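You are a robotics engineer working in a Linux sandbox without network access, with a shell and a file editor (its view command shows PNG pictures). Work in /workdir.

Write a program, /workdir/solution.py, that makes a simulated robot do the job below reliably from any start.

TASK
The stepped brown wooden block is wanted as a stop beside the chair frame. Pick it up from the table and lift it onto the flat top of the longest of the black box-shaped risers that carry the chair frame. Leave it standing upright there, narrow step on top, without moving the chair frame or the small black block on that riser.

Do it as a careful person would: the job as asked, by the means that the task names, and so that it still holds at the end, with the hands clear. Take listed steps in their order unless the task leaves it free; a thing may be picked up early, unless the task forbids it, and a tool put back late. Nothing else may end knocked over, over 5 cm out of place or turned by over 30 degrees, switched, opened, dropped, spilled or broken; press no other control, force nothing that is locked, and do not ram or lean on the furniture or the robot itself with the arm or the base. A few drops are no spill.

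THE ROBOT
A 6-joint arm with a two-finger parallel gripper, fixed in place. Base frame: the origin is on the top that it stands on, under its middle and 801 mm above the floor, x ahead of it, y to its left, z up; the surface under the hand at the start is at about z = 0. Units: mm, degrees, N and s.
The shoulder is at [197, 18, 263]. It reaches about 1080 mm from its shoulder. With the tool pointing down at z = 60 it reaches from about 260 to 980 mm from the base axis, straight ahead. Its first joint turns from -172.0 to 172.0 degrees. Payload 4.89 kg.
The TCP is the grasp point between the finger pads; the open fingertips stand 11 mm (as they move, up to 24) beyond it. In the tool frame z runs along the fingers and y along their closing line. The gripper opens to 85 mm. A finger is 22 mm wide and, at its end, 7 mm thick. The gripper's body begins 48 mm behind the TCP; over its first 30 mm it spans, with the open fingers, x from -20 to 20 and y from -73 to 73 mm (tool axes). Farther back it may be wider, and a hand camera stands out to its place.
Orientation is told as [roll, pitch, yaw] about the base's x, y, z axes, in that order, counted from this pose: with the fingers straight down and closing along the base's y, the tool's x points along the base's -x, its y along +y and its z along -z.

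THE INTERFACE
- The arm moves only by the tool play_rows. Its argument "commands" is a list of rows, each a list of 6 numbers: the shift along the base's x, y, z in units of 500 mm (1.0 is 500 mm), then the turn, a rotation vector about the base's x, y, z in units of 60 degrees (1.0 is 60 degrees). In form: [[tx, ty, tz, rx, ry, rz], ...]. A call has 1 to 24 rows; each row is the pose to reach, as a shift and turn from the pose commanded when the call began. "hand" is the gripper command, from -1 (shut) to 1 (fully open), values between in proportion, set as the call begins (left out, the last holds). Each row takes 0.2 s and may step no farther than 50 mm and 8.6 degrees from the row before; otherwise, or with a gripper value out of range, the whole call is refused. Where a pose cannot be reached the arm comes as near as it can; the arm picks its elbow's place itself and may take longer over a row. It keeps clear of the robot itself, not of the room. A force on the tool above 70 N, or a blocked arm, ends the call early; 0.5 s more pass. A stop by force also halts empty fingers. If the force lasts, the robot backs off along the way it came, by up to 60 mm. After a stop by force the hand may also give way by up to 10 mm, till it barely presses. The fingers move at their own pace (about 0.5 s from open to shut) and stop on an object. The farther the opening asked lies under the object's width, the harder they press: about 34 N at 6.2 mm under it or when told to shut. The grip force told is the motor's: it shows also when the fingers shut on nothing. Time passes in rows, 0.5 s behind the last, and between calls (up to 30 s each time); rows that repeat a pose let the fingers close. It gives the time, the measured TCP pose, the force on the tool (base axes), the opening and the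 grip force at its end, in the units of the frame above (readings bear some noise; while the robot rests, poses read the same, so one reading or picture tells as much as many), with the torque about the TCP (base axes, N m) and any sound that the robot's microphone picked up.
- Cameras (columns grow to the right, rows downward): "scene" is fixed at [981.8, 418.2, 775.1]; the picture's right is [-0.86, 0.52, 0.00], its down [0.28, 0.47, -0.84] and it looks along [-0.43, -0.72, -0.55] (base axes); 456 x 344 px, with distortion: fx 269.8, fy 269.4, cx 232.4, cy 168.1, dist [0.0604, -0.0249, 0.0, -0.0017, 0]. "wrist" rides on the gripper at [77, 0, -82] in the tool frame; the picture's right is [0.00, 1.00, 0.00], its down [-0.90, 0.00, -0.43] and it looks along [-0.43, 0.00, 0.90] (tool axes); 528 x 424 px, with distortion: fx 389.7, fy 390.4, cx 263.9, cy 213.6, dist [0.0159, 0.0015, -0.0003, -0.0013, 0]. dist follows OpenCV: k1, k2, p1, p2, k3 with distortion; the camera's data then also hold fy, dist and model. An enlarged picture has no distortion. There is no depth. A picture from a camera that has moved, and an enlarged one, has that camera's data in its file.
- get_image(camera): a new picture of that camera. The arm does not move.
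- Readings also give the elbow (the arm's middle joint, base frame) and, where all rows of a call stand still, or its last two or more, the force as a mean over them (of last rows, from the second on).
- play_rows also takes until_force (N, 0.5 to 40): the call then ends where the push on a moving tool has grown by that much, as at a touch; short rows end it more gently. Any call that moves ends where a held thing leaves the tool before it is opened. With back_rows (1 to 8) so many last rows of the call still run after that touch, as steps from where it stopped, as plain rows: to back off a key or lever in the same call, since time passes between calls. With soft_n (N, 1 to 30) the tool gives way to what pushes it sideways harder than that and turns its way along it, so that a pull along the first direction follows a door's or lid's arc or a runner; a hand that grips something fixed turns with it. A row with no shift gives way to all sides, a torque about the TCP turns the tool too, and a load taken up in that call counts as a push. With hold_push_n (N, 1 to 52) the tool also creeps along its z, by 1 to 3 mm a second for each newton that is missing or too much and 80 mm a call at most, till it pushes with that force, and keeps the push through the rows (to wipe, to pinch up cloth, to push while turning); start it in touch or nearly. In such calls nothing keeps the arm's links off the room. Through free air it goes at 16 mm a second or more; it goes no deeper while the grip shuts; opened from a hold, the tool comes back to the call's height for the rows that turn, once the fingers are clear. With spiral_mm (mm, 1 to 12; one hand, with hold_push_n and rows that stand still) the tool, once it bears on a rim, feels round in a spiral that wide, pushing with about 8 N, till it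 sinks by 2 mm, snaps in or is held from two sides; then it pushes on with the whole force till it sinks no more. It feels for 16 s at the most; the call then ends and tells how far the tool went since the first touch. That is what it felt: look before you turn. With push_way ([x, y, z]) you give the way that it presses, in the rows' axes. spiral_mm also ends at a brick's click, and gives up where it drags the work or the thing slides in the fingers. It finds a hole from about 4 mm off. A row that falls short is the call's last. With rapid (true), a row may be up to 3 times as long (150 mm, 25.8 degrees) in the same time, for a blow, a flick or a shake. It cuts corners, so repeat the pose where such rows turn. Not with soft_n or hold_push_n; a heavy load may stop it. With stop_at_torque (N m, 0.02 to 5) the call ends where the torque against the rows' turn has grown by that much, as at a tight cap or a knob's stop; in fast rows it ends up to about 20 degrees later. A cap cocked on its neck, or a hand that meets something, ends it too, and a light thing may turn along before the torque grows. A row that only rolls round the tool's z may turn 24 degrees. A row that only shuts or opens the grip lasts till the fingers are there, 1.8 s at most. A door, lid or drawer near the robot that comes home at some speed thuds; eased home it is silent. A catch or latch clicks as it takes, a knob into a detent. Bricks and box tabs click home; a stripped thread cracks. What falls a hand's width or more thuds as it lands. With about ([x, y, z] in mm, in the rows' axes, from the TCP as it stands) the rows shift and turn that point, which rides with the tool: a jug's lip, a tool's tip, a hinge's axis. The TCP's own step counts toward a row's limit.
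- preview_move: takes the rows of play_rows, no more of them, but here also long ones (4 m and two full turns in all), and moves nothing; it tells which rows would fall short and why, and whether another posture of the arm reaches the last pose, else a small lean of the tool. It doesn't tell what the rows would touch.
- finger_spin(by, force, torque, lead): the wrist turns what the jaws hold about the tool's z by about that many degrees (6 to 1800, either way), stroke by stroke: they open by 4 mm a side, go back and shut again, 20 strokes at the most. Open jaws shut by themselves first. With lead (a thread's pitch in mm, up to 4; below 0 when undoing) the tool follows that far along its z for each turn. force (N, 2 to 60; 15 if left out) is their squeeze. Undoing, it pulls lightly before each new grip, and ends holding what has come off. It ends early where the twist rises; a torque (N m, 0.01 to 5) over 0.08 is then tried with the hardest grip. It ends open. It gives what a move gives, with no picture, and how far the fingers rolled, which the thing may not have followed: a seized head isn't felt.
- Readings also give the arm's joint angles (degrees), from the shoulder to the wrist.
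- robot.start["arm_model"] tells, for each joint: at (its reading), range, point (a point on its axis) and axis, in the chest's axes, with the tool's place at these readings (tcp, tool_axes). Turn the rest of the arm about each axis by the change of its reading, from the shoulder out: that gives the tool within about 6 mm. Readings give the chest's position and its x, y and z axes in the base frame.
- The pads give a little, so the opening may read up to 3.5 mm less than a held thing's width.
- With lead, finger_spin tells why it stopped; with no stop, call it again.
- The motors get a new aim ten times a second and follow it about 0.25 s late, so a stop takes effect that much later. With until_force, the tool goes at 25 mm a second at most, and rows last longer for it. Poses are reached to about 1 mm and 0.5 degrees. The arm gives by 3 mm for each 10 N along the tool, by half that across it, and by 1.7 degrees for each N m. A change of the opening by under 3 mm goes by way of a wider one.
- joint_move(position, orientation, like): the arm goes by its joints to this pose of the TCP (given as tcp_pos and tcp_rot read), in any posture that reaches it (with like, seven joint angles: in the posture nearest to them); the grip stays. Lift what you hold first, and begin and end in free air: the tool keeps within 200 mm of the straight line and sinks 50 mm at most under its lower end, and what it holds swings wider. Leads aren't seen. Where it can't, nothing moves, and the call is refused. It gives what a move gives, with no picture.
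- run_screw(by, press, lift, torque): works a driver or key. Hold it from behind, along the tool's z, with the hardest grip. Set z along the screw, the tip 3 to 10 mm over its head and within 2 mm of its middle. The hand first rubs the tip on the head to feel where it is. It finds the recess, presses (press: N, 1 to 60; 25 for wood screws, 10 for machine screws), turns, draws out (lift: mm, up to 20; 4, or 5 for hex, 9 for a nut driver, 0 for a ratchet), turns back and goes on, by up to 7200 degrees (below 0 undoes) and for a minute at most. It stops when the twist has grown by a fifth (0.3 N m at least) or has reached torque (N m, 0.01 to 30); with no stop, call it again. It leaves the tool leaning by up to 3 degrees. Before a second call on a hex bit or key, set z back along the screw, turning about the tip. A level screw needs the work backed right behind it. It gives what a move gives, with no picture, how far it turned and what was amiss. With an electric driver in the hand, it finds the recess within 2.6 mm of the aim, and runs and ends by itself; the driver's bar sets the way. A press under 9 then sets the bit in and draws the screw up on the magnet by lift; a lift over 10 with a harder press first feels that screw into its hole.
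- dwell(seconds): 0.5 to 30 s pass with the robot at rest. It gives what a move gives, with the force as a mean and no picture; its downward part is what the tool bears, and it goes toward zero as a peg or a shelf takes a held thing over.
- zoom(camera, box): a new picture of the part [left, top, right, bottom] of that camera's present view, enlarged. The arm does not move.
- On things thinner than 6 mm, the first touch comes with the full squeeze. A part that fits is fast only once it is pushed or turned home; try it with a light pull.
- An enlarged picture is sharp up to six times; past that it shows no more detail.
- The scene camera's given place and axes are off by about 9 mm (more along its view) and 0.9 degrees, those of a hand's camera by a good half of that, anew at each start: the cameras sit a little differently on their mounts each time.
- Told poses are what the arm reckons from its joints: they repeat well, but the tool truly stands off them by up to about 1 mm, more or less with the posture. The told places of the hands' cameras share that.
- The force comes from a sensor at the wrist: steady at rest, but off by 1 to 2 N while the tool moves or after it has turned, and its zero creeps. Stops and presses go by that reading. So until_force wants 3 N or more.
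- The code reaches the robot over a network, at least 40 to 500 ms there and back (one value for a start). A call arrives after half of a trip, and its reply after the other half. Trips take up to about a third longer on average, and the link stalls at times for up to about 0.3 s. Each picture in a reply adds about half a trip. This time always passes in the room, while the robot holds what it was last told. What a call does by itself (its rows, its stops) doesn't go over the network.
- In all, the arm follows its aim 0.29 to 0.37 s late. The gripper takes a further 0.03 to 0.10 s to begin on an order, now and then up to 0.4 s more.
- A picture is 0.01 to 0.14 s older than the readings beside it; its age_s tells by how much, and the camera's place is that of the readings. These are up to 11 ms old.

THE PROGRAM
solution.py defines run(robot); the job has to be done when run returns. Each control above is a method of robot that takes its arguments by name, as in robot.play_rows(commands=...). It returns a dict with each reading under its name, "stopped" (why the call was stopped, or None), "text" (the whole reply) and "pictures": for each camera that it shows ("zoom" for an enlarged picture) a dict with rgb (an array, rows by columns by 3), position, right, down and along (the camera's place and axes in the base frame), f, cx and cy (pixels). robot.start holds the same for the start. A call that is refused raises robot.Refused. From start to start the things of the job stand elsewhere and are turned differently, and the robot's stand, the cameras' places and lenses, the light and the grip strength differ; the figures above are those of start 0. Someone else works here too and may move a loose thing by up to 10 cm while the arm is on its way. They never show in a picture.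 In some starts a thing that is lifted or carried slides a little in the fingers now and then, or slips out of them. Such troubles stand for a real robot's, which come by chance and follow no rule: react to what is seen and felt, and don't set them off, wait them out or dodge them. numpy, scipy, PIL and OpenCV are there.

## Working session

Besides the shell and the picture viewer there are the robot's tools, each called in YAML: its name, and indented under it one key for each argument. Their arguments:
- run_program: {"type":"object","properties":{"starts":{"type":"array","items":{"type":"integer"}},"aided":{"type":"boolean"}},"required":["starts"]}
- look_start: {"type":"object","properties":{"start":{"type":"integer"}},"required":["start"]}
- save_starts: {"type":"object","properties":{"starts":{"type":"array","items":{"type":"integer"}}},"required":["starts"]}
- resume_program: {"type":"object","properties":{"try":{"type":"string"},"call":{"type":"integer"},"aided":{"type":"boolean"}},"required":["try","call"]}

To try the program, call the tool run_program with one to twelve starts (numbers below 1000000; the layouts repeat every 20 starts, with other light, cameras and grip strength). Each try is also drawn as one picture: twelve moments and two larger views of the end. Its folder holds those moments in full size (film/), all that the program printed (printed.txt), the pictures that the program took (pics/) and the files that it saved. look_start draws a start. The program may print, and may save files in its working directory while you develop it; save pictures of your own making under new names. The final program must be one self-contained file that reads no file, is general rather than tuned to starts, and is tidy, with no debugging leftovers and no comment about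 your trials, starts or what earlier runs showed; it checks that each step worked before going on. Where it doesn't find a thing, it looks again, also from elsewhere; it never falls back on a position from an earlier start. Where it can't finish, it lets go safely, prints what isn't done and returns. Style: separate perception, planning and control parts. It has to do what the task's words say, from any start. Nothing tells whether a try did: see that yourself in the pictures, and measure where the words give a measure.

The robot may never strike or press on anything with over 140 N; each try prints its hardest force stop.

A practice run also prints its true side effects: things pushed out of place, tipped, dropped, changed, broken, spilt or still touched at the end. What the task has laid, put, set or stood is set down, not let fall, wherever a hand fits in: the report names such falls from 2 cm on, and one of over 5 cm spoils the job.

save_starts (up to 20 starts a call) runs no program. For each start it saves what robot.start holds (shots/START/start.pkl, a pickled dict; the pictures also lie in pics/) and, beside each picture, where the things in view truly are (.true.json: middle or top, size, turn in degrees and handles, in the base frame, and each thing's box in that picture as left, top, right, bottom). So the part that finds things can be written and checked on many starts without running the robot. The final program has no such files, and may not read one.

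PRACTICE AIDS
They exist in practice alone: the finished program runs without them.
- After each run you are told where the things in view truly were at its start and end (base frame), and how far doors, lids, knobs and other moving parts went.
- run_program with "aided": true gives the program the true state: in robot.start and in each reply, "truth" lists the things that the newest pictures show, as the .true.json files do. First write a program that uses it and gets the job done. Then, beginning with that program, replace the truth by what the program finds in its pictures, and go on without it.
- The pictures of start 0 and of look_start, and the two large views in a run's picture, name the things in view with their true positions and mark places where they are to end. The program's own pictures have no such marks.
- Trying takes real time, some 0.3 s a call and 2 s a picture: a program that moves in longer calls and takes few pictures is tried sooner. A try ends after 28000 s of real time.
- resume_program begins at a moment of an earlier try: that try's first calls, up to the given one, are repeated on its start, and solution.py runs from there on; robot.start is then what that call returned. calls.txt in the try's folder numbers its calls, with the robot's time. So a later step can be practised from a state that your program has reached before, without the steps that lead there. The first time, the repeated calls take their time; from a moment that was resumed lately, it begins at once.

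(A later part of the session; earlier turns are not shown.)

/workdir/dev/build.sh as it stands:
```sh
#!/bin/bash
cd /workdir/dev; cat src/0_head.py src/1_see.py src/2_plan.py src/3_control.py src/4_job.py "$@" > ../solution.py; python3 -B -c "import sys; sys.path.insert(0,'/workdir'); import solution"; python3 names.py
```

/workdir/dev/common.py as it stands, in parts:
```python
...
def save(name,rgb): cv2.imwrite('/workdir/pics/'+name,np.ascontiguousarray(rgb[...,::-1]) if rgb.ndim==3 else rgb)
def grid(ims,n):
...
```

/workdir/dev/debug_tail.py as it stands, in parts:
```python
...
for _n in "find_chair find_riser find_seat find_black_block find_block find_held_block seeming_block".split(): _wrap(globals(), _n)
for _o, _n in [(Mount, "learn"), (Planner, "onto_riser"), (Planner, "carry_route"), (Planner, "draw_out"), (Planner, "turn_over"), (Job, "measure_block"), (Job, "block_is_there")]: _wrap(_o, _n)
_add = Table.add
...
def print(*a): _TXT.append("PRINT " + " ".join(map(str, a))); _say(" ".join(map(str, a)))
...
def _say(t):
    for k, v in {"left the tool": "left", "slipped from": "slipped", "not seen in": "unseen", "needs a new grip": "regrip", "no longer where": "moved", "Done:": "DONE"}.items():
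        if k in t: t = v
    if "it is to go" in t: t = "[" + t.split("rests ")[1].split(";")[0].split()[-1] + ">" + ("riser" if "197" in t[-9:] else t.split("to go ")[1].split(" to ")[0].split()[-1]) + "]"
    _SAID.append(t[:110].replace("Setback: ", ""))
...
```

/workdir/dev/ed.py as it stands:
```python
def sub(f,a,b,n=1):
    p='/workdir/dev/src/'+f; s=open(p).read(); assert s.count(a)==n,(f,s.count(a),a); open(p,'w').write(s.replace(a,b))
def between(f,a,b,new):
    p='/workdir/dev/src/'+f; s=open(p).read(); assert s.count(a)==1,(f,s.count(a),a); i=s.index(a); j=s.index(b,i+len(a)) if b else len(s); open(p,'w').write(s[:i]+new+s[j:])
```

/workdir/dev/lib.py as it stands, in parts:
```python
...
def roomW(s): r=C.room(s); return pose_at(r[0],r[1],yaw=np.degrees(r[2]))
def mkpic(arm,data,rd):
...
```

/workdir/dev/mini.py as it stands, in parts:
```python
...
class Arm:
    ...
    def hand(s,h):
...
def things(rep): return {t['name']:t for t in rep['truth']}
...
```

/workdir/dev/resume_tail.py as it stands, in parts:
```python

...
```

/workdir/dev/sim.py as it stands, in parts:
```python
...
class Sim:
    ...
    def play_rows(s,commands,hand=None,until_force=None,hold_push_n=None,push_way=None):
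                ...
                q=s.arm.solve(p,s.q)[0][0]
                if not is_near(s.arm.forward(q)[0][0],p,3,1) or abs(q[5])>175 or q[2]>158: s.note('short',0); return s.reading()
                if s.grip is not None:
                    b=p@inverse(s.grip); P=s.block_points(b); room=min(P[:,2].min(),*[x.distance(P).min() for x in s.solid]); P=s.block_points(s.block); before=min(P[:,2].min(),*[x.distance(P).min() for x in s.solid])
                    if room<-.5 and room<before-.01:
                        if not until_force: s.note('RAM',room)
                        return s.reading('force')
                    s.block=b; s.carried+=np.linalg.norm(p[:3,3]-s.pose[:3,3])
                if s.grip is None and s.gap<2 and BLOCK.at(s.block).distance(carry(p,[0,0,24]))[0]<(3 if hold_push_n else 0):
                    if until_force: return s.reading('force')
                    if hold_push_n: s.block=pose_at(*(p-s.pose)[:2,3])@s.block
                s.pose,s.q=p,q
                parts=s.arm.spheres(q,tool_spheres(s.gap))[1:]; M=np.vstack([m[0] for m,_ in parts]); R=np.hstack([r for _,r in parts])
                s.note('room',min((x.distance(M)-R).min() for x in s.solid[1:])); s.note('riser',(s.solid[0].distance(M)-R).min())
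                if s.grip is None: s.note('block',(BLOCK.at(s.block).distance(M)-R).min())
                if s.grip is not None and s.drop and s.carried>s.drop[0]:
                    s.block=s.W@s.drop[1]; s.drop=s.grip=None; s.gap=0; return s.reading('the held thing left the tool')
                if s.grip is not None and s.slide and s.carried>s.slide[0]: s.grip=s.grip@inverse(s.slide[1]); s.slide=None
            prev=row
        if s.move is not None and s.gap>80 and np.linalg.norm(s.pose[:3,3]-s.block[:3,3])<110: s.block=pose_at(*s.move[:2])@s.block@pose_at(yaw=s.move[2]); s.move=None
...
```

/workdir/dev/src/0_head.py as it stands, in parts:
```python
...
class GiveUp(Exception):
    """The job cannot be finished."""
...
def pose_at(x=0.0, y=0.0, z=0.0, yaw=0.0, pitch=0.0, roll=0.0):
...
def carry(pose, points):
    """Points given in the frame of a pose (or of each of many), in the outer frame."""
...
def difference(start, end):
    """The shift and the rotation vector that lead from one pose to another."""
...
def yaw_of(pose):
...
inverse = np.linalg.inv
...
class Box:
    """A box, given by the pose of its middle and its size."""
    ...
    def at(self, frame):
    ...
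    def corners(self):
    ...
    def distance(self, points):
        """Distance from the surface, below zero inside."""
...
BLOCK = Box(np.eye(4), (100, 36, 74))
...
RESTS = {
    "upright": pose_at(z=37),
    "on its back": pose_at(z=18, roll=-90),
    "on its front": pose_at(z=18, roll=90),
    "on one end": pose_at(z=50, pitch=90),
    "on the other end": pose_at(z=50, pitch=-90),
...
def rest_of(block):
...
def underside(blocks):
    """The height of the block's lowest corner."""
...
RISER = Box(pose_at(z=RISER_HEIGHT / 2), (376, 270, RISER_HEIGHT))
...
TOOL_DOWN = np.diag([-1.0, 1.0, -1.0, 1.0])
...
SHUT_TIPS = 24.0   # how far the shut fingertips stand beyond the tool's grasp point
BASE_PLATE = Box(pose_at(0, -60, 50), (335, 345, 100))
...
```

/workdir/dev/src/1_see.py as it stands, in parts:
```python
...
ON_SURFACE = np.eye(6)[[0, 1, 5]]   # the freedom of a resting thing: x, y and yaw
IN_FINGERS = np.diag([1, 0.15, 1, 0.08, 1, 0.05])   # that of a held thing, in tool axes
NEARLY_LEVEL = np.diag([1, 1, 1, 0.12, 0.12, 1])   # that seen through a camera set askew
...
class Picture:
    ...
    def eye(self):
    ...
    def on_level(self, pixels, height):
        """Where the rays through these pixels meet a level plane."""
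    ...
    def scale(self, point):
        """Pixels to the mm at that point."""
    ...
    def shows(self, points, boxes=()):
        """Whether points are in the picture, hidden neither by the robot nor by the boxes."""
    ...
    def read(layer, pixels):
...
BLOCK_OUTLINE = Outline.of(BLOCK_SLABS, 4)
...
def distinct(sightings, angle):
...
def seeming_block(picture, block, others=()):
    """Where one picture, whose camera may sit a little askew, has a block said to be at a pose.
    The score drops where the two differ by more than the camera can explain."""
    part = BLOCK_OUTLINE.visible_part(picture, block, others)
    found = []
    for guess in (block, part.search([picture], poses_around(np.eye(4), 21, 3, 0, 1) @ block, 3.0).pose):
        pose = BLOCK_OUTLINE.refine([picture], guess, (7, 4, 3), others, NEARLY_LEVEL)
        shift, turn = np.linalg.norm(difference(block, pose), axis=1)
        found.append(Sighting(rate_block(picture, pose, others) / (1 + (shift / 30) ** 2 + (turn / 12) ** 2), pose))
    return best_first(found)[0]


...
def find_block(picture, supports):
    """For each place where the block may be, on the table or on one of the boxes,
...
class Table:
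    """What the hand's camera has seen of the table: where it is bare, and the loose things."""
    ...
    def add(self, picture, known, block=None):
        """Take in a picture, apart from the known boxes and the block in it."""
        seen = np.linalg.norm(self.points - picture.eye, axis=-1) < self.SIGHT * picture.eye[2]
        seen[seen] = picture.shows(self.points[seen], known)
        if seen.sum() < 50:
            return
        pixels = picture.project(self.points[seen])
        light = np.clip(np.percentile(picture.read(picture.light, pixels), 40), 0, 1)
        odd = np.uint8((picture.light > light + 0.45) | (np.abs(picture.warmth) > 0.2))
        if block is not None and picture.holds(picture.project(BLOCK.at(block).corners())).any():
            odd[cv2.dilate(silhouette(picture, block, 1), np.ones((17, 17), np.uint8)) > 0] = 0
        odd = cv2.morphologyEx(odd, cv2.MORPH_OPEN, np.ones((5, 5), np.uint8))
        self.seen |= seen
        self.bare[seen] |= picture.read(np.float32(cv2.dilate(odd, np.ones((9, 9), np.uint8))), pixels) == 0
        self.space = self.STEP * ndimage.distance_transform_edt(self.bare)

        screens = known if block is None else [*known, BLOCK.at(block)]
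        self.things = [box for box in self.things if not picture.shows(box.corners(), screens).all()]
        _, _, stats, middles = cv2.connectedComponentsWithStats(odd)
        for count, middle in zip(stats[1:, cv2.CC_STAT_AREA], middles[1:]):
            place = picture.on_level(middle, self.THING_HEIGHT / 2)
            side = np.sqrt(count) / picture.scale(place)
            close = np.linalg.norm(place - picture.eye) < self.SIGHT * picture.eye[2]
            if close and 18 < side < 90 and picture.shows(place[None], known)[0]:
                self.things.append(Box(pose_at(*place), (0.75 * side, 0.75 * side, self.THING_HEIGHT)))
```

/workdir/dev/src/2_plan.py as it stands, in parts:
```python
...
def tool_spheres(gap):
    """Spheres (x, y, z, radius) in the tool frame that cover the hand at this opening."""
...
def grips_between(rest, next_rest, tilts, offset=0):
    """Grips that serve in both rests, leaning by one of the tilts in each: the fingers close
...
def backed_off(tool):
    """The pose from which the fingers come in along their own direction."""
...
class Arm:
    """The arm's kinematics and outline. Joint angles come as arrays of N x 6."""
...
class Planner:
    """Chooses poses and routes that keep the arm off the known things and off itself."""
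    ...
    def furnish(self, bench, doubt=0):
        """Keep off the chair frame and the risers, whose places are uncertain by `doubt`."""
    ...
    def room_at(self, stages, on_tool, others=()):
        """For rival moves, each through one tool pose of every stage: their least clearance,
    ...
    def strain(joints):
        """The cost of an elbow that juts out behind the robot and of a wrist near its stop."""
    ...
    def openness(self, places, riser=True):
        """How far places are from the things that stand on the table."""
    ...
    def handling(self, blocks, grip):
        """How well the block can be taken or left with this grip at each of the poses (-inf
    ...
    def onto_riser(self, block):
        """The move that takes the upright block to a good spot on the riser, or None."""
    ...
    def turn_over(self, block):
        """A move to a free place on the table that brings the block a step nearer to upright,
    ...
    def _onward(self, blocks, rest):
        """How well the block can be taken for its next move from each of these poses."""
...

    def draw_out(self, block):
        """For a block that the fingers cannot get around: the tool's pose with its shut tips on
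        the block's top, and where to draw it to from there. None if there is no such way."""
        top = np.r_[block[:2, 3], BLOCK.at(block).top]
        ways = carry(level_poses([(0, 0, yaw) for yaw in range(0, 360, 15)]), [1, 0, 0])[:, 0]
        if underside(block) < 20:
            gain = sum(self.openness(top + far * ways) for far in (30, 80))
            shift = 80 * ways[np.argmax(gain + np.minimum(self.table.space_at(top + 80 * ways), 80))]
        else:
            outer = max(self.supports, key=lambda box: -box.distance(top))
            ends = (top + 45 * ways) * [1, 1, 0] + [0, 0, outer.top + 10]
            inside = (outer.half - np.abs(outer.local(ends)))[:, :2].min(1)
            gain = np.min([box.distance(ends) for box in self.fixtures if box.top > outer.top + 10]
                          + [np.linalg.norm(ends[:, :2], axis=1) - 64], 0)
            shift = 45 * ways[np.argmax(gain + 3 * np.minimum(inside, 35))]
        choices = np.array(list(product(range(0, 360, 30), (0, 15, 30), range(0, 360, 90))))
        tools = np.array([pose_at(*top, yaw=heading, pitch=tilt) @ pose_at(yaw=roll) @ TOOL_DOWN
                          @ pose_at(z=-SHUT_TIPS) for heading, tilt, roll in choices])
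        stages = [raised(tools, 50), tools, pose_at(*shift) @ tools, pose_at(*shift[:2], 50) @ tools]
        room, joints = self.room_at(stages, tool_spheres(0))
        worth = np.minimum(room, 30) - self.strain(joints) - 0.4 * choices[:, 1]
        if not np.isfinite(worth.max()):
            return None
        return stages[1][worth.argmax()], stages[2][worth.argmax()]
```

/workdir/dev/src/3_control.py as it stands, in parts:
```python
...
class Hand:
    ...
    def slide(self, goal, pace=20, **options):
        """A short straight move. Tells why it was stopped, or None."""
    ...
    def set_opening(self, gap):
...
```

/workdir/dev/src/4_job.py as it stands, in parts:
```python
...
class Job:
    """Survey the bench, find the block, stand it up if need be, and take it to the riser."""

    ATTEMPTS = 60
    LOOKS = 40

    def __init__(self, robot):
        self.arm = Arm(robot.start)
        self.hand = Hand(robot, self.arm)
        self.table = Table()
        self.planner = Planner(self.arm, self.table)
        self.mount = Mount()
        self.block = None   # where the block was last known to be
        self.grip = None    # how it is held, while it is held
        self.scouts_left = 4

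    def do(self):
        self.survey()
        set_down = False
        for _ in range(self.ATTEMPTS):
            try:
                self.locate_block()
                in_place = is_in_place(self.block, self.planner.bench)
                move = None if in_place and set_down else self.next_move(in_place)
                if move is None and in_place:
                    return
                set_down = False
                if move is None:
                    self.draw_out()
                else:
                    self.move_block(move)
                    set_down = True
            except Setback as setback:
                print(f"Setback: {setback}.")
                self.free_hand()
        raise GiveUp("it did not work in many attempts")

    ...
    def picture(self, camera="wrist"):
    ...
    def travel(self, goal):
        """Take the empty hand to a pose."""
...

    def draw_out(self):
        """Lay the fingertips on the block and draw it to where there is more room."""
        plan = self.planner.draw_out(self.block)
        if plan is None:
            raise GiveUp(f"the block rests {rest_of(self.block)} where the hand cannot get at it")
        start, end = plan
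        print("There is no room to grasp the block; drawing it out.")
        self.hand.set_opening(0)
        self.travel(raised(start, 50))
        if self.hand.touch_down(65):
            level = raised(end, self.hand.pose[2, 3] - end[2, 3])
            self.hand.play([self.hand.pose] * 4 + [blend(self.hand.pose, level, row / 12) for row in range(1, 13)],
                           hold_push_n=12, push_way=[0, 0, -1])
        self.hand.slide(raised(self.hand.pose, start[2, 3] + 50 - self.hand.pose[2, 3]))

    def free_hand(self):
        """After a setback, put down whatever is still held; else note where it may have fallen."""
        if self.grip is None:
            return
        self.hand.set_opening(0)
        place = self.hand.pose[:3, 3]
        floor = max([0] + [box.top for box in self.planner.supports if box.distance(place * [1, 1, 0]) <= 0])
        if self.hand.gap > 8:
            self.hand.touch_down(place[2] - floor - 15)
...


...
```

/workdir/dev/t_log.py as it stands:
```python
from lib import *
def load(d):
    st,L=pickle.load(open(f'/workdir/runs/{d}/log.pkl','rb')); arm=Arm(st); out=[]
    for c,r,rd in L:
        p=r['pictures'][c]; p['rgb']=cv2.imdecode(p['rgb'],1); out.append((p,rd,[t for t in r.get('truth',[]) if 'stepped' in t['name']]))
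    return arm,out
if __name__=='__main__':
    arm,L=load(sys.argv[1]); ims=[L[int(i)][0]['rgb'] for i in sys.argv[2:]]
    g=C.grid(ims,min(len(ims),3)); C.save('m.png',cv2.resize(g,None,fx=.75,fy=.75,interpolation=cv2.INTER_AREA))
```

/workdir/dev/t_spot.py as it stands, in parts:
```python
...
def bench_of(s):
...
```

```bash
cd /workdir/dev; grep -e picture -e find_ -e measure -e learn ../runs/017_start4/log.txt | cut -c1-200 | head -22; python3 t_log.py 017_start4 1 2 3 4 5 6
```

```text
#1 picture 0 scene TRUE [351.0, -310.0, 18.0] yaw 128.0 tilt 90
find_chair 4.9s [<0.61 [413.8, -628.1, 0.0] x[-0.82, 0.57, 0.0] up[0.0, 0.0, 1.0]>, <0.59 [414.6, -626.4, 0.0] x[-0.82, 0.57, 0.0] up[0.0, 0.0, 1.0]>]#9
#3 picture 1 wrist TRUE [351.0, -310.0, 18.0] yaw 128.0 tilt 90
find_riser 1.3s <0.66 [310.4, -557.2, -4.1] x[-0.71, 0.71, -0.01] up[-0.01, 0.01, 1.0]>
#5 picture 2 wrist TRUE [351.0, -310.0, 18.0] yaw 128.0 tilt 90
find_riser 1.5s <0.79 [319.7, -560.5, -5.1] x[-0.7, 0.71, -0.01] up[-0.01, 0.0, 1.0]>
learn 0.0s [319.9, -550.4, 0.0] x[-0.71, 0.71, 0.0] up[0.0, 0.0, 1.0]
find_seat 0.3s <0.53 [408.4, -646.3, 0.0] x[-0.82, 0.57, 0.0] up[0.0, 0.0, 1.0]>
find_black_block 0.7s <0.62 [403.2, -505.7, 0.0] x[-0.86, 0.52, 0.0] up[0.0, 0.0, 1.0]>
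#6 picture 3 scene TRUE [351.0, -310.0, 18.0] yaw 128.0 tilt 90
#8 picture 4 wrist TRUE [351.0, -310.0, 18.0] yaw 128.0 tilt 90
find_block 0.6s [[<0.71 [351.3, -310.3, 18.0] x[-0.63, 0.77, 0.0] up[0.0, 1.0, 0.0]>, <0.67 [351.2, -310.6, 18.0] x[0.62, -0.78, 0.0] up[0.0, 1.0, 0.0]>]#4]#1
#10 picture 5 wrist TRUE [351.0, -310.0, 18.0] yaw 128.0 tilt 90
find_block 0.6s [[<0.76 [349.7, -310.5, 18.0] x[-0.62, 0.78, 0.0] up[0.0, 1.0, 0.0]>, <0.65 [349.7, -310.6, 18.0] x[0.62, -0.78, 0.0] up[0.0, 1.0, 0.0]>]#4]#1
measure_block 0.7s False
#12 picture 6 wrist TRUE [351.0, -310.0, 18.0] yaw 128.0 tilt 90
find_block 0.6s [[<0.89 [350.0, -310.5, 18.0] x[-0.62, 0.79, 0.0] up[0.0, 1.0, 0.0]>, <0.72 [350.0, -310.6, 18.0] x[0.62, -0.78, 0.0] up[0.0, 1.0, 0.0]>]#4]#1
learn 0.1s [350.0, -310.2, 18.0] x[-0.62, 0.79, 0.0] up[0.0, 1.0, 0.0]
measure_block 1.0s True
```

View /workdir/pics/m.png

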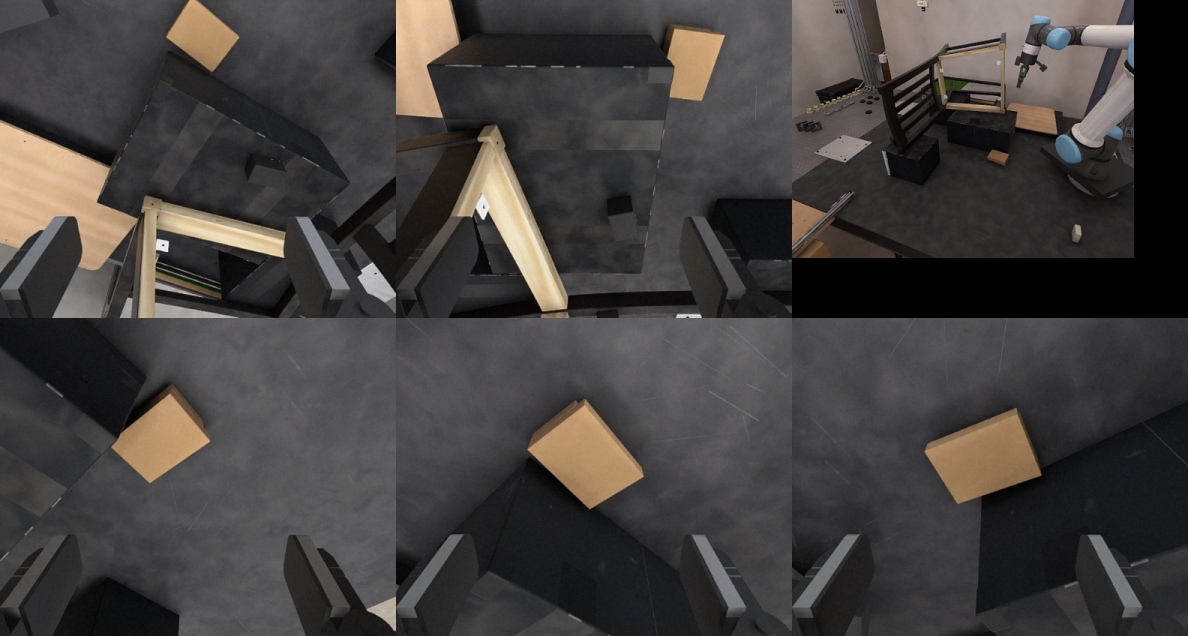

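```bash
cd /workdir/dev; cat > /tmp/e3.py <<'EOF'
import sys; sys.path.insert(0,'/workdir/dev')
from ed import *
between('1_see.py','        screens = known if block is None',None,'''        self._note_things(picture, odd, known, block)

    def _note_things(self, picture, odd, known, block):
        """Replace the loose things that the picture ought to show by those that it does show."""
        screens = known if block is None else [*known, BLOCK.at(block)]
        self.things = [box for box in self.things if not picture.shows(box.corners(), screens).all()]
        count, labels, stats, middles = cv2.connectedComponentsWithStats(odd)
        for label in range(1, count):
            place = picture.on_level(middles[label], self.THING_HEIGHT / 2)
            side = np.sqrt(stats[label, cv2.CC_STAT_AREA]) / picture.scale(place)
            close = np.linalg.norm(place - picture.eye) < self.SIGHT * picture.eye[2]
            like_block = picture.brown[labels == label].mean() > 0.5
            if close and 18 < side < 90 and not like_block and picture.shows(place[None], known)[0]:
                self.things.append(Box(pose_at(*place), (0.75 * side, 0.75 * side, self.THING_HEIGHT)))


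''')
sub('1_see.py','''distance_transform_edt(self.bare)

''','''distance_transform_edt(self.bare)
''')
sub('1_see.py','(7, 4, 3), others, NEARLY_LEVEL)','(7, 4, 3), others, LEVEL)')
sub('1_see.py','IN_FINGERS = np.diag','LEVEL = np.eye(6)[[0, 1, 2, 5]]   # the same at any height\nIN_FINGERS = np.diag')
EOF
python3 /tmp/e3.py; ./build.sh debug_tail.py resume_tail.py
cat > t_conf.py <<'EOF'
from t_log import *
from t_spot import bench_of
import glob
out=[]
for d in sys.argv[1:]:
    s=int(d.split('start')[1]); arm,L=load(d); sup=[RISER.at(bench_of(s).riser),BASE_PLATE]; prev=None; row=[]
    for p,rd,tr in L:
        if p['rgb'].shape[0]<400 or rd['finger_gap']<80 or not tr: prev=None; continue
        pic=mkpic(arm,p,rd); c=np.array(tr[0]['centre'])
        if np.linalg.norm(pic.eye-c)>380: prev=None; continue
        F=[f for f in find_block(pic,sup) if np.linalg.norm(f[0].pose[:3,3]-c)<60]
        if not F: row.append('none'); prev=None; continue
        if prev:
            R=[]
            for _,pose in distinct(prev[1]+F[0],20):
                sc=[seeming_block(q,pose,sup).score for q in (prev[0],pic)]; R.append((np.mean(sc)+min(sc),abs(pose[2,3]-c[2])<5))
            row.append('%.2f/%.2f'%(max([a for a,b in R if b]+[0]),max([a for a,b in R if not b]+[0])))
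        prev=pic,F[0]
    print(d,' '.join(row),flush=True)
EOF
(python3 t_conf.py 017_start4 014_start4 016_start9 016_start1 & python3 t_conf.py 014_start8 016_start11 016_start12 016_start13 016_start19; wait)
```

```text
017_start4 1.35/0.00 1.57/0.00
014_start8 1.53/0.38 1.37/0.49 1.53/0.56 1.58/0.00 1.59/0.00 1.52/0.00 0.43/0.00 1.23/0.00 1.27/0.56 1.65/0.33 1.61/0.00 1.37/0.00 1.20/0.00 1.44/0.00 1.64/0.00 1.03/0.00 1.12/0.33 1.44/0.23 1.16/0.42 1.32/0.28 1.31/0.31 1.45/0.51
016_start11 1.41/0.59 1.23/0.59
016_start12 1.25/0.43 1.47/0.53
016_start13 1.54/0.59 1.39/0.58
014_start4 1.43/0.57 1.55/0.51 1.36/0.00 1.39/0.00 1.53/0.00 1.64/0.00 1.49/0.00 1.49/0.00 1.68/0.00 1.49/0.00 1.46/0.00 1.67/0.00 1.21/0.00 1.52/0.45 1.48/0.00 1.57/0.00 1.60/0.00 1.60/0.00 1.40/0.00 1.59/0.00 1.65/0.00 1.57/0.00 1.43/0.00 1.62/0.00 1.58/0.00 1.49/0.00 1.59/0.00 1.67/0.00 1.56/0.00 1.60/0.00 1.48/0.00
016_start19 1.42/0.68 1.34/0.71
016_start9 1.37/0.37 1.48/0.53 1.47/0.53 1.45/0.58
016_start1 1.52/0.57 1.38/0.48
```

resume_program:
  try: "014_start4"
  call: 202
  aided: true

```text
start 4: the program ran to its end; ended at 2066 s after 605 calls; force stops 4, the hardest at 70 N; side effects: mdf stop tipped; picture: runs/018_start4/film.png
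truly, at the start (base frame, mm): stepped wooden block middle [498.0, 42.0, 37.0], turned 25.0 degrees; long riser top top [382.0, -523.0, 159.0], turned 135.0 degrees; chair frame middle [409.0, -646.0, 366.0], turned 146.0 degrees; long stop block middle [403.0, -505.0, 178.0], turned 149.0 degrees; long riser block middle [321.0, -550.0, 80.0], turned 135.0 degrees
truly, at the end (base frame, mm): stepped wooden block middle [338.0, -321.0, 18.0], turned 133.0 degrees; chair frame middle [409.0, -646.0, 366.0], turned 146.0 degrees; long stop block middle [403.0, -505.0, 178.0], turned 149.0 degrees; long riser block middle [321.0, -550.0, 80.0], turned 135.0 degrees; taped riser block middle [785.0, -434.0, 80.0], turned 135.0 degrees
ock; drawing it out. There is no room to grasp the block; drawing it out. There is no room to grasp the block; drawing it out. There is no room to grasp the block; drawing it out. There is no room to grasp the block; drawing it out. There is no room to grasp the block; drawing it out. There is no room to grasp the block; drawing it out. There is no room to grasp the block; drawing it out. There is no room to grasp the block; drawing it out. There is no room to grasp the block; drawing it out. There is no room to grasp the block; drawing it out. There is no room to grasp the block; drawing it out. There is no room to grasp the block; drawing it out. There is no room to grasp the block; drawing it out. There is no room to grasp the block; drawing it out. There is no room to grasp the block; drawing it out. There is no room to grasp the block; drawing it out. There is no room to grasp the block; drawing it out. There is no room to grasp the block; drawing it out. There is no room to grasp the block; drawing it out. There is no room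 to grasp the block; drawing it out. There is no room to grasp the block; drawing it out. There is no room to grasp the block; drawing it out. There is no room to grasp the block; drawing it out. There is no room to grasp the block; drawing it out. There is no room to grasp the block; drawing it out. There is no room to grasp the block; drawing it out. There is no room to grasp the block; drawing it out. There is no room to grasp the block; drawing it out. There is no room to grasp the block; drawing it out. There is no room to grasp the block; drawing it out. There is no room to grasp the block; drawing it out. There is no room to grasp the block; drawing it out. There is no room to grasp the block; drawing it out. There is no room to grasp the block; drawing it out. There is no room to grasp the block; drawing it out. There is no room to grasp the block; drawing it out. There is no room to grasp the block; drawing it out. There is no room to grasp the block; drawing it out. There is no room to grasp the block; drawing it out. There is no room to grasp the block; drawing it out. There is no room to grasp the block; drawing it out. There is no room to grasp the block; drawing it out. There is no room to grasp the block; drawing it out. There is no room to grasp the block; drawing it out. There is no room to grasp the block; drawing it out. Not done: the block is not stood on the long riser, because it did not work in many attempts.
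```

```bash
cd /workdir/dev; grep -e "until_force" -e hold_push -e draw_out -e "70 N" -e "force on" ../runs/018_start4/log.txt | sed 's/q=\[[^]]*\]//' | cut -c1-250 | head -24; grep TRUE ../runs/018_start4/log.txt | sed 's/.*TRUE//' | uniq -c | head -20; grep "F=.* row" ../runs/018_start4/log.txt | grep -v until_force | sed 's/q=\[[^]]*\]//' | cut -c1-220 | head
```

```text
draw_out 0.0s [[353.5, -304.5, 59.2] x[-0.87, 0.5, -0.0] up[-0.0, -0.26, -0.97], [410.0, -247.9, 59.2] x[-0.87, 0.5, -0.0] up[-0.0, -0.26, -0.97]]#2
#13 t=476.9 rows=17 {'until_force': 4} pos=[354.0, -305.0, 60.6]  gap=0.0 F=[0.8, -0.4, 1.7] stopped in row 15: the force on the tool changed b 
#14 t=479.3 rows=16 {'hold_push_n': 12, 'push_way': [0, 0, -1]} pos=[369.5, -288.1, 60.9]  gap=0.0 F=[-1.1, 0.2, 3.9] stopped in row 10: the force on the tool passed it 
draw_out 0.1s [[353.3, -304.5, 59.2] x[-0.87, 0.5, -0.0] up[-0.0, -0.26, -0.97], [409.9, -247.9, 59.2] x[-0.87, 0.5, -0.0] up[-0.0, -0.26, -0.97]]#2
#23 t=503.4 rows=17 {'until_force': 4} pos=[353.1, -304.7, 60.6]  gap=0.0 F=[-0.1, -0.1, 0.8] stopped in row 15: the force on the tool changed b 
#24 t=507.2 rows=16 {'hold_push_n': 12, 'push_way': [0, 0, -1]} pos=[409.4, -247.7, 41.4]  gap=0.0 F=[0.9, -0.6, -0.5]  
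draw_out 0.0s [[352.8, -304.7, 59.2] x[-0.87, 0.5, -0.0] up[-0.0, -0.26, -0.97], [409.4, -248.1, 59.2] x[-0.87, 0.5, -0.0] up[-0.0, -0.26, -0.97]]#2
#33 t=530.7 rows=17 {'until_force': 4} pos=[353.1, -305.1, 60.7]  gap=0.0 F=[-0.1, -0.3, 1.4] stopped in row 15: the force on the tool changed b 
#34 t=534.6 rows=16 {'hold_push_n': 12, 'push_way': [0, 0, -1]} pos=[409.5, -247.6, 42.7]  gap=0.0 F=[-0.6, -0.6, 0.3]  
draw_out 0.0s [[352.6, -305.0, 59.2] x[-0.87, 0.5, -0.0] up[-0.0, -0.26, -0.97], [409.2, -248.4, 59.2] x[-0.87, 0.5, -0.0] up[-0.0, -0.26, -0.97]]#2
#43 t=558.1 rows=17 {'until_force': 4} pos=[353.4, -305.3, 60.6]  gap=0.0 F=[-0.7, 0.0, 0.9] stopped in row 15: the force on the tool changed b 
#44 t=562.0 rows=16 {'hold_push_n': 12, 'push_way': [0, 0, -1]} pos=[409.3, -247.7, 40.4]  gap=0.0 F=[0.2, 0.0, 0.0]  
draw_out 0.1s [[352.4, -305.3, 59.2] x[-0.87, 0.5, -0.0] up[-0.0, -0.26, -0.97], [409.0, -248.8, 59.2] x[-0.87, 0.5, -0.0] up[-0.0, -0.26, -0.97]]#2
#53 t=585.5 rows=17 {'until_force': 4} pos=[353.0, -306.3, 60.6]  gap=0.0 F=[-0.1, -0.1, 1.0] stopped in row 15: the force on the tool changed b 
#54 t=589.5 rows=16 {'hold_push_n': 12, 'push_way': [0, 0, -1]} pos=[409.1, -247.9, 40.7]  gap=0.0 F=[-0.3, 0.3, -0.9]  
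draw_out 0.0s [[352.1, -305.4, 59.2] x[-0.87, 0.5, -0.0] up[-0.0, -0.26, -0.97], [408.7, -248.8, 59.2] x[-0.87, 0.5, -0.0] up[-0.0, -0.26, -0.97]]#2
#63 t=613.3 rows=17 {'until_force': 4} pos=[352.4, -305.5, 60.8]  gap=0.0 F=[-0.3, -0.1, 0.0] stopped in row 15: the force on the tool changed b 
#64 t=617.1 rows=16 {'hold_push_n': 12, 'push_way': [0, 0, -1]} pos=[408.4, -247.9, 39.4]  gap=0.0 F=[-0.5, 0.0, -0.4]  
draw_out 0.0s [[351.7, -305.7, 59.2] x[-0.87, 0.5, -0.0] up[-0.0, -0.26, -0.97], [408.2, -249.1, 59.2] x[-0.87, 0.5, -0.0] up[-0.0, -0.26, -0.97]]#2
#73 t=641.0 rows=17 {'until_force': 4} pos=[351.6, -306.3, 60.6]  gap=0.0 F=[0.6, -0.1, 0.9] stopped in row 15: the force on the tool changed b 
#74 t=644.9 rows=16 {'hold_push_n': 12, 'push_way': [0, 0, -1]} pos=[407.8, -248.4, 42.5]  gap=0.0 F=[-0.6, 0.0, 1.1]  
draw_out 0.1s [[351.6, -305.9, 59.2] x[-0.87, 0.5, -0.0] up[-0.0, -0.26, -0.97], [408.2, -249.3, 59.2] x[-0.87, 0.5, -0.0] up[-0.0, -0.26, -0.97]]#2
#83 t=669.4 rows=17 {'until_force': 4} pos=[352.2, -306.4, 60.4]  gap=0.0 F=[0.5, 0.3, 1.1] stopped in row 15: the force on the tool changed b 
#84 t=673.2 rows=16 {'hold_push_n': 12, 'push_way': [0, 0, -1]} pos=[408.0, -248.8, 43.9]  gap=0.0 F=[0.2, -1.2, 0.2]  
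      8  [351.0, -310.0, 18.0] yaw 128.0 tilt 90
      6  [350.0, -311.0, 18.0] yaw 128.0 tilt 90
      4  [349.0, -311.0, 18.0] yaw 128.0 tilt 90
      4  [349.0, -312.0, 18.0] yaw 128.0 tilt 90
      6  [348.0, -312.0, 18.0] yaw 128.0 tilt 90
      2  [348.0, -313.0, 18.0] yaw 128.0 tilt 90
      6  [347.0, -313.0, 18.0] yaw 128.0 tilt 90
      8  [346.0, -314.0, 18.0] yaw 128.0 tilt 90
      2  [345.0, -314.0, 18.0] yaw 128.0 tilt 90
      6  [345.0, -315.0, 18.0] yaw 128.0 tilt 90
      4  [344.0, -315.0, 18.0] yaw 128.0 tilt 90
      4  [344.0, -316.0, 18.0] yaw 128.0 tilt 90
      4  [343.0, -316.0, 18.0] yaw 128.0 tilt 90
      4  [343.0, -317.0, 18.0] yaw 128.0 tilt 90
      6  [342.0, -317.0, 18.0] yaw 128.0 tilt 90
      8  [341.0, -318.0, 18.0] yaw 128.0 tilt 90
      2  [340.0, -318.0, 18.0] yaw 128.0 tilt 90
     10  [340.0, -319.0, 18.0] yaw 129.0 tilt 90
      4  [340.0, -319.0, 18.0] yaw 130.0 tilt 90
      4  [340.0, -320.0, 18.0] yaw 130.0 tilt 90
#14 t=479.3 rows=16 {'hold_push_n': 12, 'push_way': [0, 0, -1]} pos=[369.5, -288.1, 60.9]  gap=0.0 F=[-1.1, 0.2, 3.9] stopped in row 10: the force on the tool passed it 
#144 t=828.3 rows=16 {'hold_push_n': 12, 'push_way': [0, 0, -1]} pos=[375.0, -289.8, 62.8]  gap=0.0 F=[-0.5, 2.8, 5.1] stopped in row 10: the force on the tool passed it 
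#254 t=1094.8 rows=16 {'hold_push_n': 12, 'push_way': [0, 0, -1]} pos=[371.9, -291.8, 62.8]  gap=0.0 F=[0.0, 1.7, 3.2] stopped in row 10: the force on the tool passed it 
#574 t=1978.0 rows=16 {'hold_push_n': 12, 'push_way': [0, 0, -1]} pos=[354.1, -309.7, 59.5]  gap=0.0 F=[-0.5, 2.2, 3.8] stopped in row 7: the force on the tool passed its 
```

```bash
cd /workdir/dev; cat > /tmp/e4.py <<'EOF'
import sys; sys.path.insert(0,'/workdir/dev')
from ed import *
between('2_plan.py','    def draw_out(self, block):',None,'''    def shove(self, block):
        """For a block that the fingers cannot get around: the tool's poses at the start and
        the end of a push with the shut fingertips, low on its side. None if there is no room."""
        leans = np.array(list(product((15, 30, 45), range(-30, 31, 15), range(0, 360, 90))))
        tips = np.array([pose_at(pitch=-back, roll=aside) @ pose_at(yaw=roll) @ TOOL_DOWN
                         @ pose_at(z=-SHUT_TIPS) for back, aside, roll in leans])
        plan, best = None, -np.inf
        for heading in range(0, 360, 10):
            frame = pose_at(*block[:2, 3], underside(block) + 10, yaw=heading)
            way = frame[:3, 0]
            shares = np.abs(way @ block[:3, :3]) + 1e-9
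            face = (BLOCK.half / shares).argmin()
            length = self._way_to_room(block, way)
            if shares[face] < 0.8 or length is None:
                continue
            starts = frame @ pose_at(-(BLOCK.half[face] + 24) / shares[face]) @ tips
            ends = pose_at(*way * (min(length, 70) + 25)) @ starts
            stages = [backed_off(starts), starts, ends, backed_off(ends)]
            room, joints = self.room_at(stages, tool_spheres(0))
            worth = (np.minimum(room, 25) - self.strain(joints) - 0.1 * length + 80 * shares[face]
                     - 0.1 * np.abs(leans[:, :2] - [30, 0]).sum(1))
            if worth.max() > best:
                plan, best = (starts[worth.argmax()], ends[worth.argmax()]), worth.max()
        return plan

    def _way_to_room(self, block, way):
        """How far the block has to slide along a direction till it can be grasped, or None."""
        lengths = np.arange(15, 300, 15)
        blocks = np.array([pose_at(*length * way) for length in lengths]) @ block
        outline = carry(blocks, BLOCK_OUTLINE.points[::8])
        if underside(block) < 20:
            free = self.openness(outline).min(1) > -3
        else:
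            below = max(self.supports, key=lambda box: -box.distance(block[:3, 3]))
            free = below.distance(blocks[:, :3, 3] * [1, 1, 0] + [0, 0, below.top / 2]) < -20
        for box in self.fixtures:
            free &= box.distance(outline).min(1) > -3
        good = np.logical_and.accumulate(free) & (self._onward(blocks, rest_of(block)) > self.TIGHT + 4)
        return lengths[good.argmax()] if good.any() else None


''')
between('4_job.py','    def draw_out(self):','    def free_hand','''    def shove(self):
        """Push the block gently with the shut fingertips toward where it can be grasped."""
        plan = self.planner.shove(self.block) if self.shoves_left else None
        if plan is None:
            raise GiveUp(f"the block rests {rest_of(self.block)} where the hand cannot get at it")
        print("There is no room to grasp the block; pushing it out.")
        self.shoves_left -= 1
        start, end = plan
        self.hand.set_opening(0)
        self.travel(backed_off(start))
        if not self.hand.slide(start, until_force=6):
            self.hand.slide(end, until_force=12)
        self.hand.slide(backed_off(self.hand.pose))
        self.block = pose_at(*0.8 * difference(start, end)[0]) @ self.block

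''')
sub('4_job.py','self.draw_out()','self.shove()')
sub('4_job.py','        self.scouts_left = 4\n','        self.scouts_left = 4\n        self.shoves_left = 8\n')
sub('4_job.py','ATTEMPTS = 60','ATTEMPTS = 40')
EOF
python3 /tmp/e4.py; sed -i 's/"draw_out"/"shove"/; s/"Done:": "DONE"/"Done:": "DONE", "pushing it": "shove"/' debug_tail.py
python3 - <<'EOF'
p='/workdir/dev/sim.py'; s=open(p).read()
i=s.index("                if s.grip is None and s.gap<2 and BLOCK"); j=s.index("                s.pose,s.q=p,q")
s=s[:i]+"                if s.grip is None and s.gap<2 and until_force and BLOCK.at(s.block).distance(carry(p,[0,0,22]))[0]<9: s.block=pose_at(*(p-s.pose)[:2,3])@s.block\n"+s[j:]
open(p,'w').write(s)
EOF
./build.sh debug_tail.py resume_tail.py
cat > t_reach.py <<'EOF'
# which fallen poses near the place of the rise have a plan?
from t_spot import *
import collections
s=int(sys.argv[1]); N=int(sys.argv[2]); st=C.start(s); arm=Arm(st); T=Table(); pl=Planner(arm,T); pl.furnish(bench_of(s)); W=roomW(s); A=abs(yaw_of(W))<1
P=carry(inverse(W),T.points.reshape(-1,3)).reshape(T.points.shape); T.bare=(pl.openness(T.points)>0)&~((P[...,0]>46)&(P[...,1]>500)); T.space=10*ndimage.distance_transform_edt(T.bare)
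rng=np.random.default_rng(s); cnt=collections.Counter(); bad=[]
while sum(cnt.values())<N:
    c=(np.array([262,285]) if A else np.array([85,130]))+rng.normal(size=2)*35; r=rng.choice(list(RESTS),p=[.25,.3,.3,.075,.075]); yaw=(5 if A else 65)+rng.normal()*35
    b=W@pose_at(*c,yaw=yaw)@RESTS[r]
    if pl.openness(carry(b,BLOCK_OUTLINE.points)).min()<0: continue
    k='riser' if r=='upright' and pl.onto_riser(b) else 'turn' if pl.turn_over(b) else 'shove' if pl.shove(b) else 'none'
    cnt[k]+=1
    if k=='none': bad.append((r,c.round().tolist(),round(yaw)))
print(s,dict(cnt),bad)
EOF
(timeout 500 python3 t_reach.py 2 60 & timeout 500 python3 t_reach.py 9 60; wait)
```

```text
2 {'turn': 42, 'riser': 16, 'shove': 2} []
9 {'turn': 48, 'riser': 11, 'none': 1} [(np.str_('upright'), [112.0, 187.0], -4)]
```

```bash
cd /workdir/dev; (timeout 570 python3 t_rec.py wallA wallB2 nearbase & timeout 570 python3 t_rec.py wallB wallA2; wait)
```

```text
4 wallB OK [56.0, 302.0, 197.0] {'room': 27, 'riser': 18, 'block': -1, '-fall': 0, '-tip': 0} 73s [upright>riser] left shove shove [back>end] [end>upright] [upright>riser] DONE
5 wallA OK [50.0, 314.0, 197.0] {'room': 13, 'riser': 19, 'block': -1, '-fall': 0, '-tip': 0} 88s [upright>riser] left shove shove shove [back>end] [end>upright] [upright>riser] DONE
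8 wallA2 FAIL [200.0, 300.0, 37.0] {'room': 78, 'riser': 49, 'block': 7} 39s [upright>riser] left Not done: the block is not stood on the long riser, because the block rests upright where the hand cannot get 
9 wallB2 FAIL [40.0, 200.0, 37.0] {'room': 85, 'riser': 39, 'block': 7} 28s [upright>riser] left Not done: the block is not stood on the long riser, because the block rests upright where the hand cannot get 
17 nearbase OK [50.0, 321.0, 197.0] {'room': 21, 'riser': 20, 'block': -1, '-fall': 0, '-tip': 0} 66s [upright>riser] left shove shove [front>end] [end>upright] [upright>riser] DONE
```

resume_program:
  try: "014_start4"
  call: 202
  aided: true

```text
start 4: the program ran to its end; ended at 786 s after 176 calls; force stops 0; side effects: none; picture: runs/019_start4/film.png
truly, at the start (base frame, mm): stepped wooden block middle [498.0, 42.0, 37.0], turned 25.0 degrees; long riser top top [382.0, -523.0, 159.0], turned 135.0 degrees; chair frame middle [409.0, -646.0, 366.0], turned 146.0 degrees; long stop block middle [403.0, -505.0, 178.0], turned 149.0 degrees; long riser block middle [321.0, -550.0, 80.0], turned 135.0 degrees
truly, at the end (base frame, mm): stepped wooden block middle [316.0, -461.0, 197.0], turned -175.0 degrees; chair frame middle [409.0, -646.0, 366.0], turned 146.0 degrees; long stop block middle [403.0, -505.0, 178.0], turned 149.0 degrees; long riser block middle [321.0, -550.0, 80.0], turned 135.0 degrees
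shove [front>front] [front>end] [end>upright] regrip [end>upright] the arm fell short. [end>end] [end>upright] [upright>riser] regrip [upright>riser] DONE
```

```bash
cd /workdir; grep -B7 -A6 "fell short" runs/019_start4/log.txt | grep -v seeming | cut -c1-200; python3 dev/tr.py 019_start4 55 160 | cut -c1-130
```

```text
block_is_there 1.5s True
#83 t=617.9 rows=3 {'hand': -1.0} pos=[384.4, -169.8, 62.5] q=[-40, 36, 0, 108, 92, 104, -10] gap=36.8 F=[-0.7, -1.0, 0.0]  
#84 t=618.9 rows=2 {} pos=[384.3, -169.7, 86.1] q=[-40, 34, 0, 108, 90, 104, -11] gap=36.8 F=[0.2, 0.4, -2.7]  
#85 picture 29 wrist TRUE [370.0, -163.0, 74.0] yaw 69.0 tilt 90
find_held_block 0.2s <0.95 [371.4, -162.0, 74.2] x[0.02, 0.03, -1.0] up[-1.0, 0.04, -0.0]>
#86 t=624.4 rows=22 {} pos=[372.7, -148.2, 86.8] q=[-24, 25, 0, 150, 186, 126, 73] gap=36.0 F=[-1.9, 3.4, 26.7]  
PRINT Setback: the arm fell short.
#87 t=625.7 rows=3 {'hand': -1.0} pos=[372.8, -148.2, 86.8] q=[-24, 25, 0, 150, 186, 126, 73] gap=36.0 F=[-1.3, 4.2, 26.6]  
#88 t=627.1 rows=18 {'until_force': 4} pos=[372.8, -148.1, 79.8] q=[-24, 26, 0, 150, 187, 126, 73] gap=36.0 F=[-0.2, -0.1, -3.3] stopped in row 4: the force on the tool changed by 
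#89 t=628.5 rows=3 {'hand': 0.46} pos=[372.7, -148.1, 79.9] q=[-24, 26, 0, 150, 187, 126, 73] gap=62.3 F=[-0.6, 0.4, -1.5]  
#90 t=630.2 rows=5 {} pos=[380.7, -97.8, 147.5] q=[-15, 7, 0, 147, 158, 127, 84] gap=62.3 F=[0.5, -0.6, -1.2]  
#91 t=632.9 rows=7 {} pos=[373.4, -93.0, 213.0] q=[-34, -18, 0, 143, 130, 98, 55] gap=62.3 F=[0.1, -0.6, -1.7]  
#92 t=634.4 rows=3 {'hand': 1.0} pos=[373.4, -93.0, 213.0] q=[-34, -18, 0, 143, 130, 98, 55] gap=85.3 F=[-0.3, -0.6, -2.0]  

  The block rests on one end; it is to go upright to [36
#65 t581 r3 {hand: -1.0}[374,-165,62] g36.8 
#66 t582 r2 [374,-165,86] g36.8  T [371,-163,50] yaw 55 tilt 90 seen0.90 [371,-162,50]
  Setback: the block has slid in the fingers and needs a
#68 t584 r3 {hand: -1.0}[374,-165,86] g36.8 
#69 t585 r18 {until_force: 4}[374,-165,86] g36.8 row 2: the force on the tool
#70 t587 r3 {hand: 0.46}[374,-165,86] g62.1 
  The block rests on one end; it is to go upright to [37
#83 t618 r3 {hand: -1.0}[384,-170,62] g36.8 
#84 t619 r2 [384,-170,86] g36.8  T [370,-163,74] yaw 69 tilt 90 seen0.95 [371,-162,74]
#86 t624 r22 [373,-148,87] g36.0 
  Setback: the arm fell short.
#87 t626 r3 {hand: -1.0}[373,-148,87] g36.0 
#88 t627 r18 {until_force: 4}[373,-148,80] g36.0 row 4: the force on the tool
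#89 t628 r3 {hand: 0.46}[373,-148,80] g62.3 
  The block rests on one end; it is to go on one end to 
#102 t659 r3 {hand: -1.0}[373,-181,57] g73.9 
#103 t660 r2 [372,-181,82] g73.9  T [364,-179,75] yaw -6 tilt 90 seen0.90 [362,-178,75]
#105 t662 r5 [386,-169,82] g73.9  T [378,-170,75] yaw 12 tilt 90 seen0.90 [376,-169,75]
#107 t663 r1 [386,-169,82] g73.9 
#108 t666 r9 {until_force: 4}[386,-169,57] g73.9 row 9: the force on the tool T [378,-170,50] yaw 11 tilt 90 seen0.92 [376,-170,50
#110 t667 r3 {hand: 1.0}[386,-169,57] g85.3 
  The block rests on one end; it is to go upright to [38
#121 t691 r3 {hand: -1.0}[381,-185,62] g36.8 
#122 t692 r2 [381,-184,86] g36.8  T [379,-168,74] yaw -8 tilt 90 seen0.97 [379,-168,74]
#124 t697 r18 [386,-160,77] g36.8  T [380,-170,61] yaw -119 tilt 2 seen0.92 [381,-170,62]
#126 t698 r1 [385,-160,76] g36.8 
#127 t700 r9 {until_force: 4}[385,-160,54] g36.8 row 8: the force on the tool T [379,-169,38] yaw -119 tilt 1 seen0.91 [380,-169,3
#129 t702 r3 {hand: 0.46}[385,-160,54] g62.1 
  The block rests upright; it is to go upright to [315.0
#141 t732 r3 {hand: -1.0}[381,-170,37] g37.7 
#142 t733 r2 [380,-169,62] g36.8  T [380,-170,37] yaw -119 tilt 0 seen0.78 [379,-170,37]
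  Setback: the block has slid in the fingers and needs a
#144 t734 r3 {hand: -1.0}[380,-169,62] g36.0 
#145 t735 r12 {until_force: 4}[380,-169,62] g36.0 row 2: the force on the tool
#146 t737 r3 {hand: 0.46}[380,-169,62] g62.3 
  The block rests upright; it is to go upright to [315.0
#158 t761 r3 {hand: -1.0}[380,-169,38] g36.8 
#159 t762 r2 [379,-169,61] g36.8  T [379,-169,60] yaw -119 tilt 2 seen0.80 [378,-169,60]
```

```bash
cd /workdir/dev; cat > /tmp/e5.py <<'EOF'
import sys; sys.path.insert(0,'/workdir/dev')
from ed import *
sub('2_plan.py','''        good = np.logical_and.accumulate(free) & (self._onward(blocks, rest_of(block)) > self.TIGHT + 4)
        return lengths[good.argmax()] if good.any() else None
''','''        grips = grips_between(rest_of(block), rest_of(block), (0, 40))
        ease = np.max([self.handling(blocks, grip)[0] for grip in grips], 0)
        good = np.logical_and.accumulate(free) & (ease > self.TIGHT + 4)
        return lengths[good.argmax()] if good.any() else None
''')
EOF
python3 /tmp/e5.py; ./build.sh debug_tail.py
cat > t_shove.py <<'EOF'
from t_spot import *
for s,ps in ((9,[(40,200,3),(112,187,-4),(100,205,0),(0,190,10),(60,175,-12)]),(4,[(40,200,3),(112,187,-4)]),(8,[(200,300,80),(215,280,90),(225,320,100),(197,260,90)])):
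  st=C.start(s); arm=Arm(st); T=Table(); pl=Planner(arm,T); pl.furnish(bench_of(s)); W=roomW(s)
  for x,y,yaw in ps:
    b=W@pose_at(x,y,yaw=yaw)@RESTS['upright']; t=time.time(); p=pl.shove(b)
    print(s,x,y,yaw,p and (W[:3,:3].T@(p[1]-p[0])[:3,3]).round().tolist(),[pl._way_to_room(b,k*b[:3,0]) for k in (1,-1)],'%.1fs'%(time.time()-t))
EOF
python3 t_shove.py
```

```text
9 40 200 3 None [None, None] 4.9s
9 112 187 -4 None [None, None] 5.4s
9 100 205 0 None [None, None] 4.7s
9 0 190 10 [95.0, -8.0, 0.0] [None, None] 4.9s
9 60 175 -12 [92.0, -25.0, 0.0] [np.int64(225), None] 5.3s
4 40 200 3 [95.0, -8.0, 0.0] [None, None] 5.6s
4 112 187 -4 [95.0, -8.0, 0.0] [None, None] 4.7s
8 200 300 80 None [np.int64(225), None] 5.2s
8 215 280 90 [16.0, -94.0, 0.0] [None, None] 4.5s
8 225 320 100 [0.0, 95.0, 0.0] [None, None] 4.2s
8 197 260 90 None [None, None] 6.2s
```

```bash
cd /workdir/dev; grep -h "picture" ../runs/016_start1/log.txt ../runs/016_start13/log.txt | grep "22[0-9].0\]" | cut -c1-80; python3 - <<'EOF'
from t_log import *
ims=[]
for d in ('016_start1','016_start13','016_start24'):
    arm,L=load(d); ims+= [p['rgb'] for p,rd,t in L if t and t[0]['centre'][2]>215][:2]
g=C.grid([ims[i] for i in (0,2,4,1,3,5)],3); C.save('m.png',cv2.resize(g,None,fx=.62,fy=.62,interpolation=cv2.INTER_AREA))
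EOF
```

```text
#26 picture 11 wrist TRUE [262.0, 288.0, 222.0] yaw -7.0 tilt 2
#23 picture 10 wrist TRUE [434.0, -315.0, 222.0] yaw -176.0 tilt 1
#25 picture 11 wrist TRUE [317.0, -463.0, 221.0] yaw -176.0 tilt 1
```

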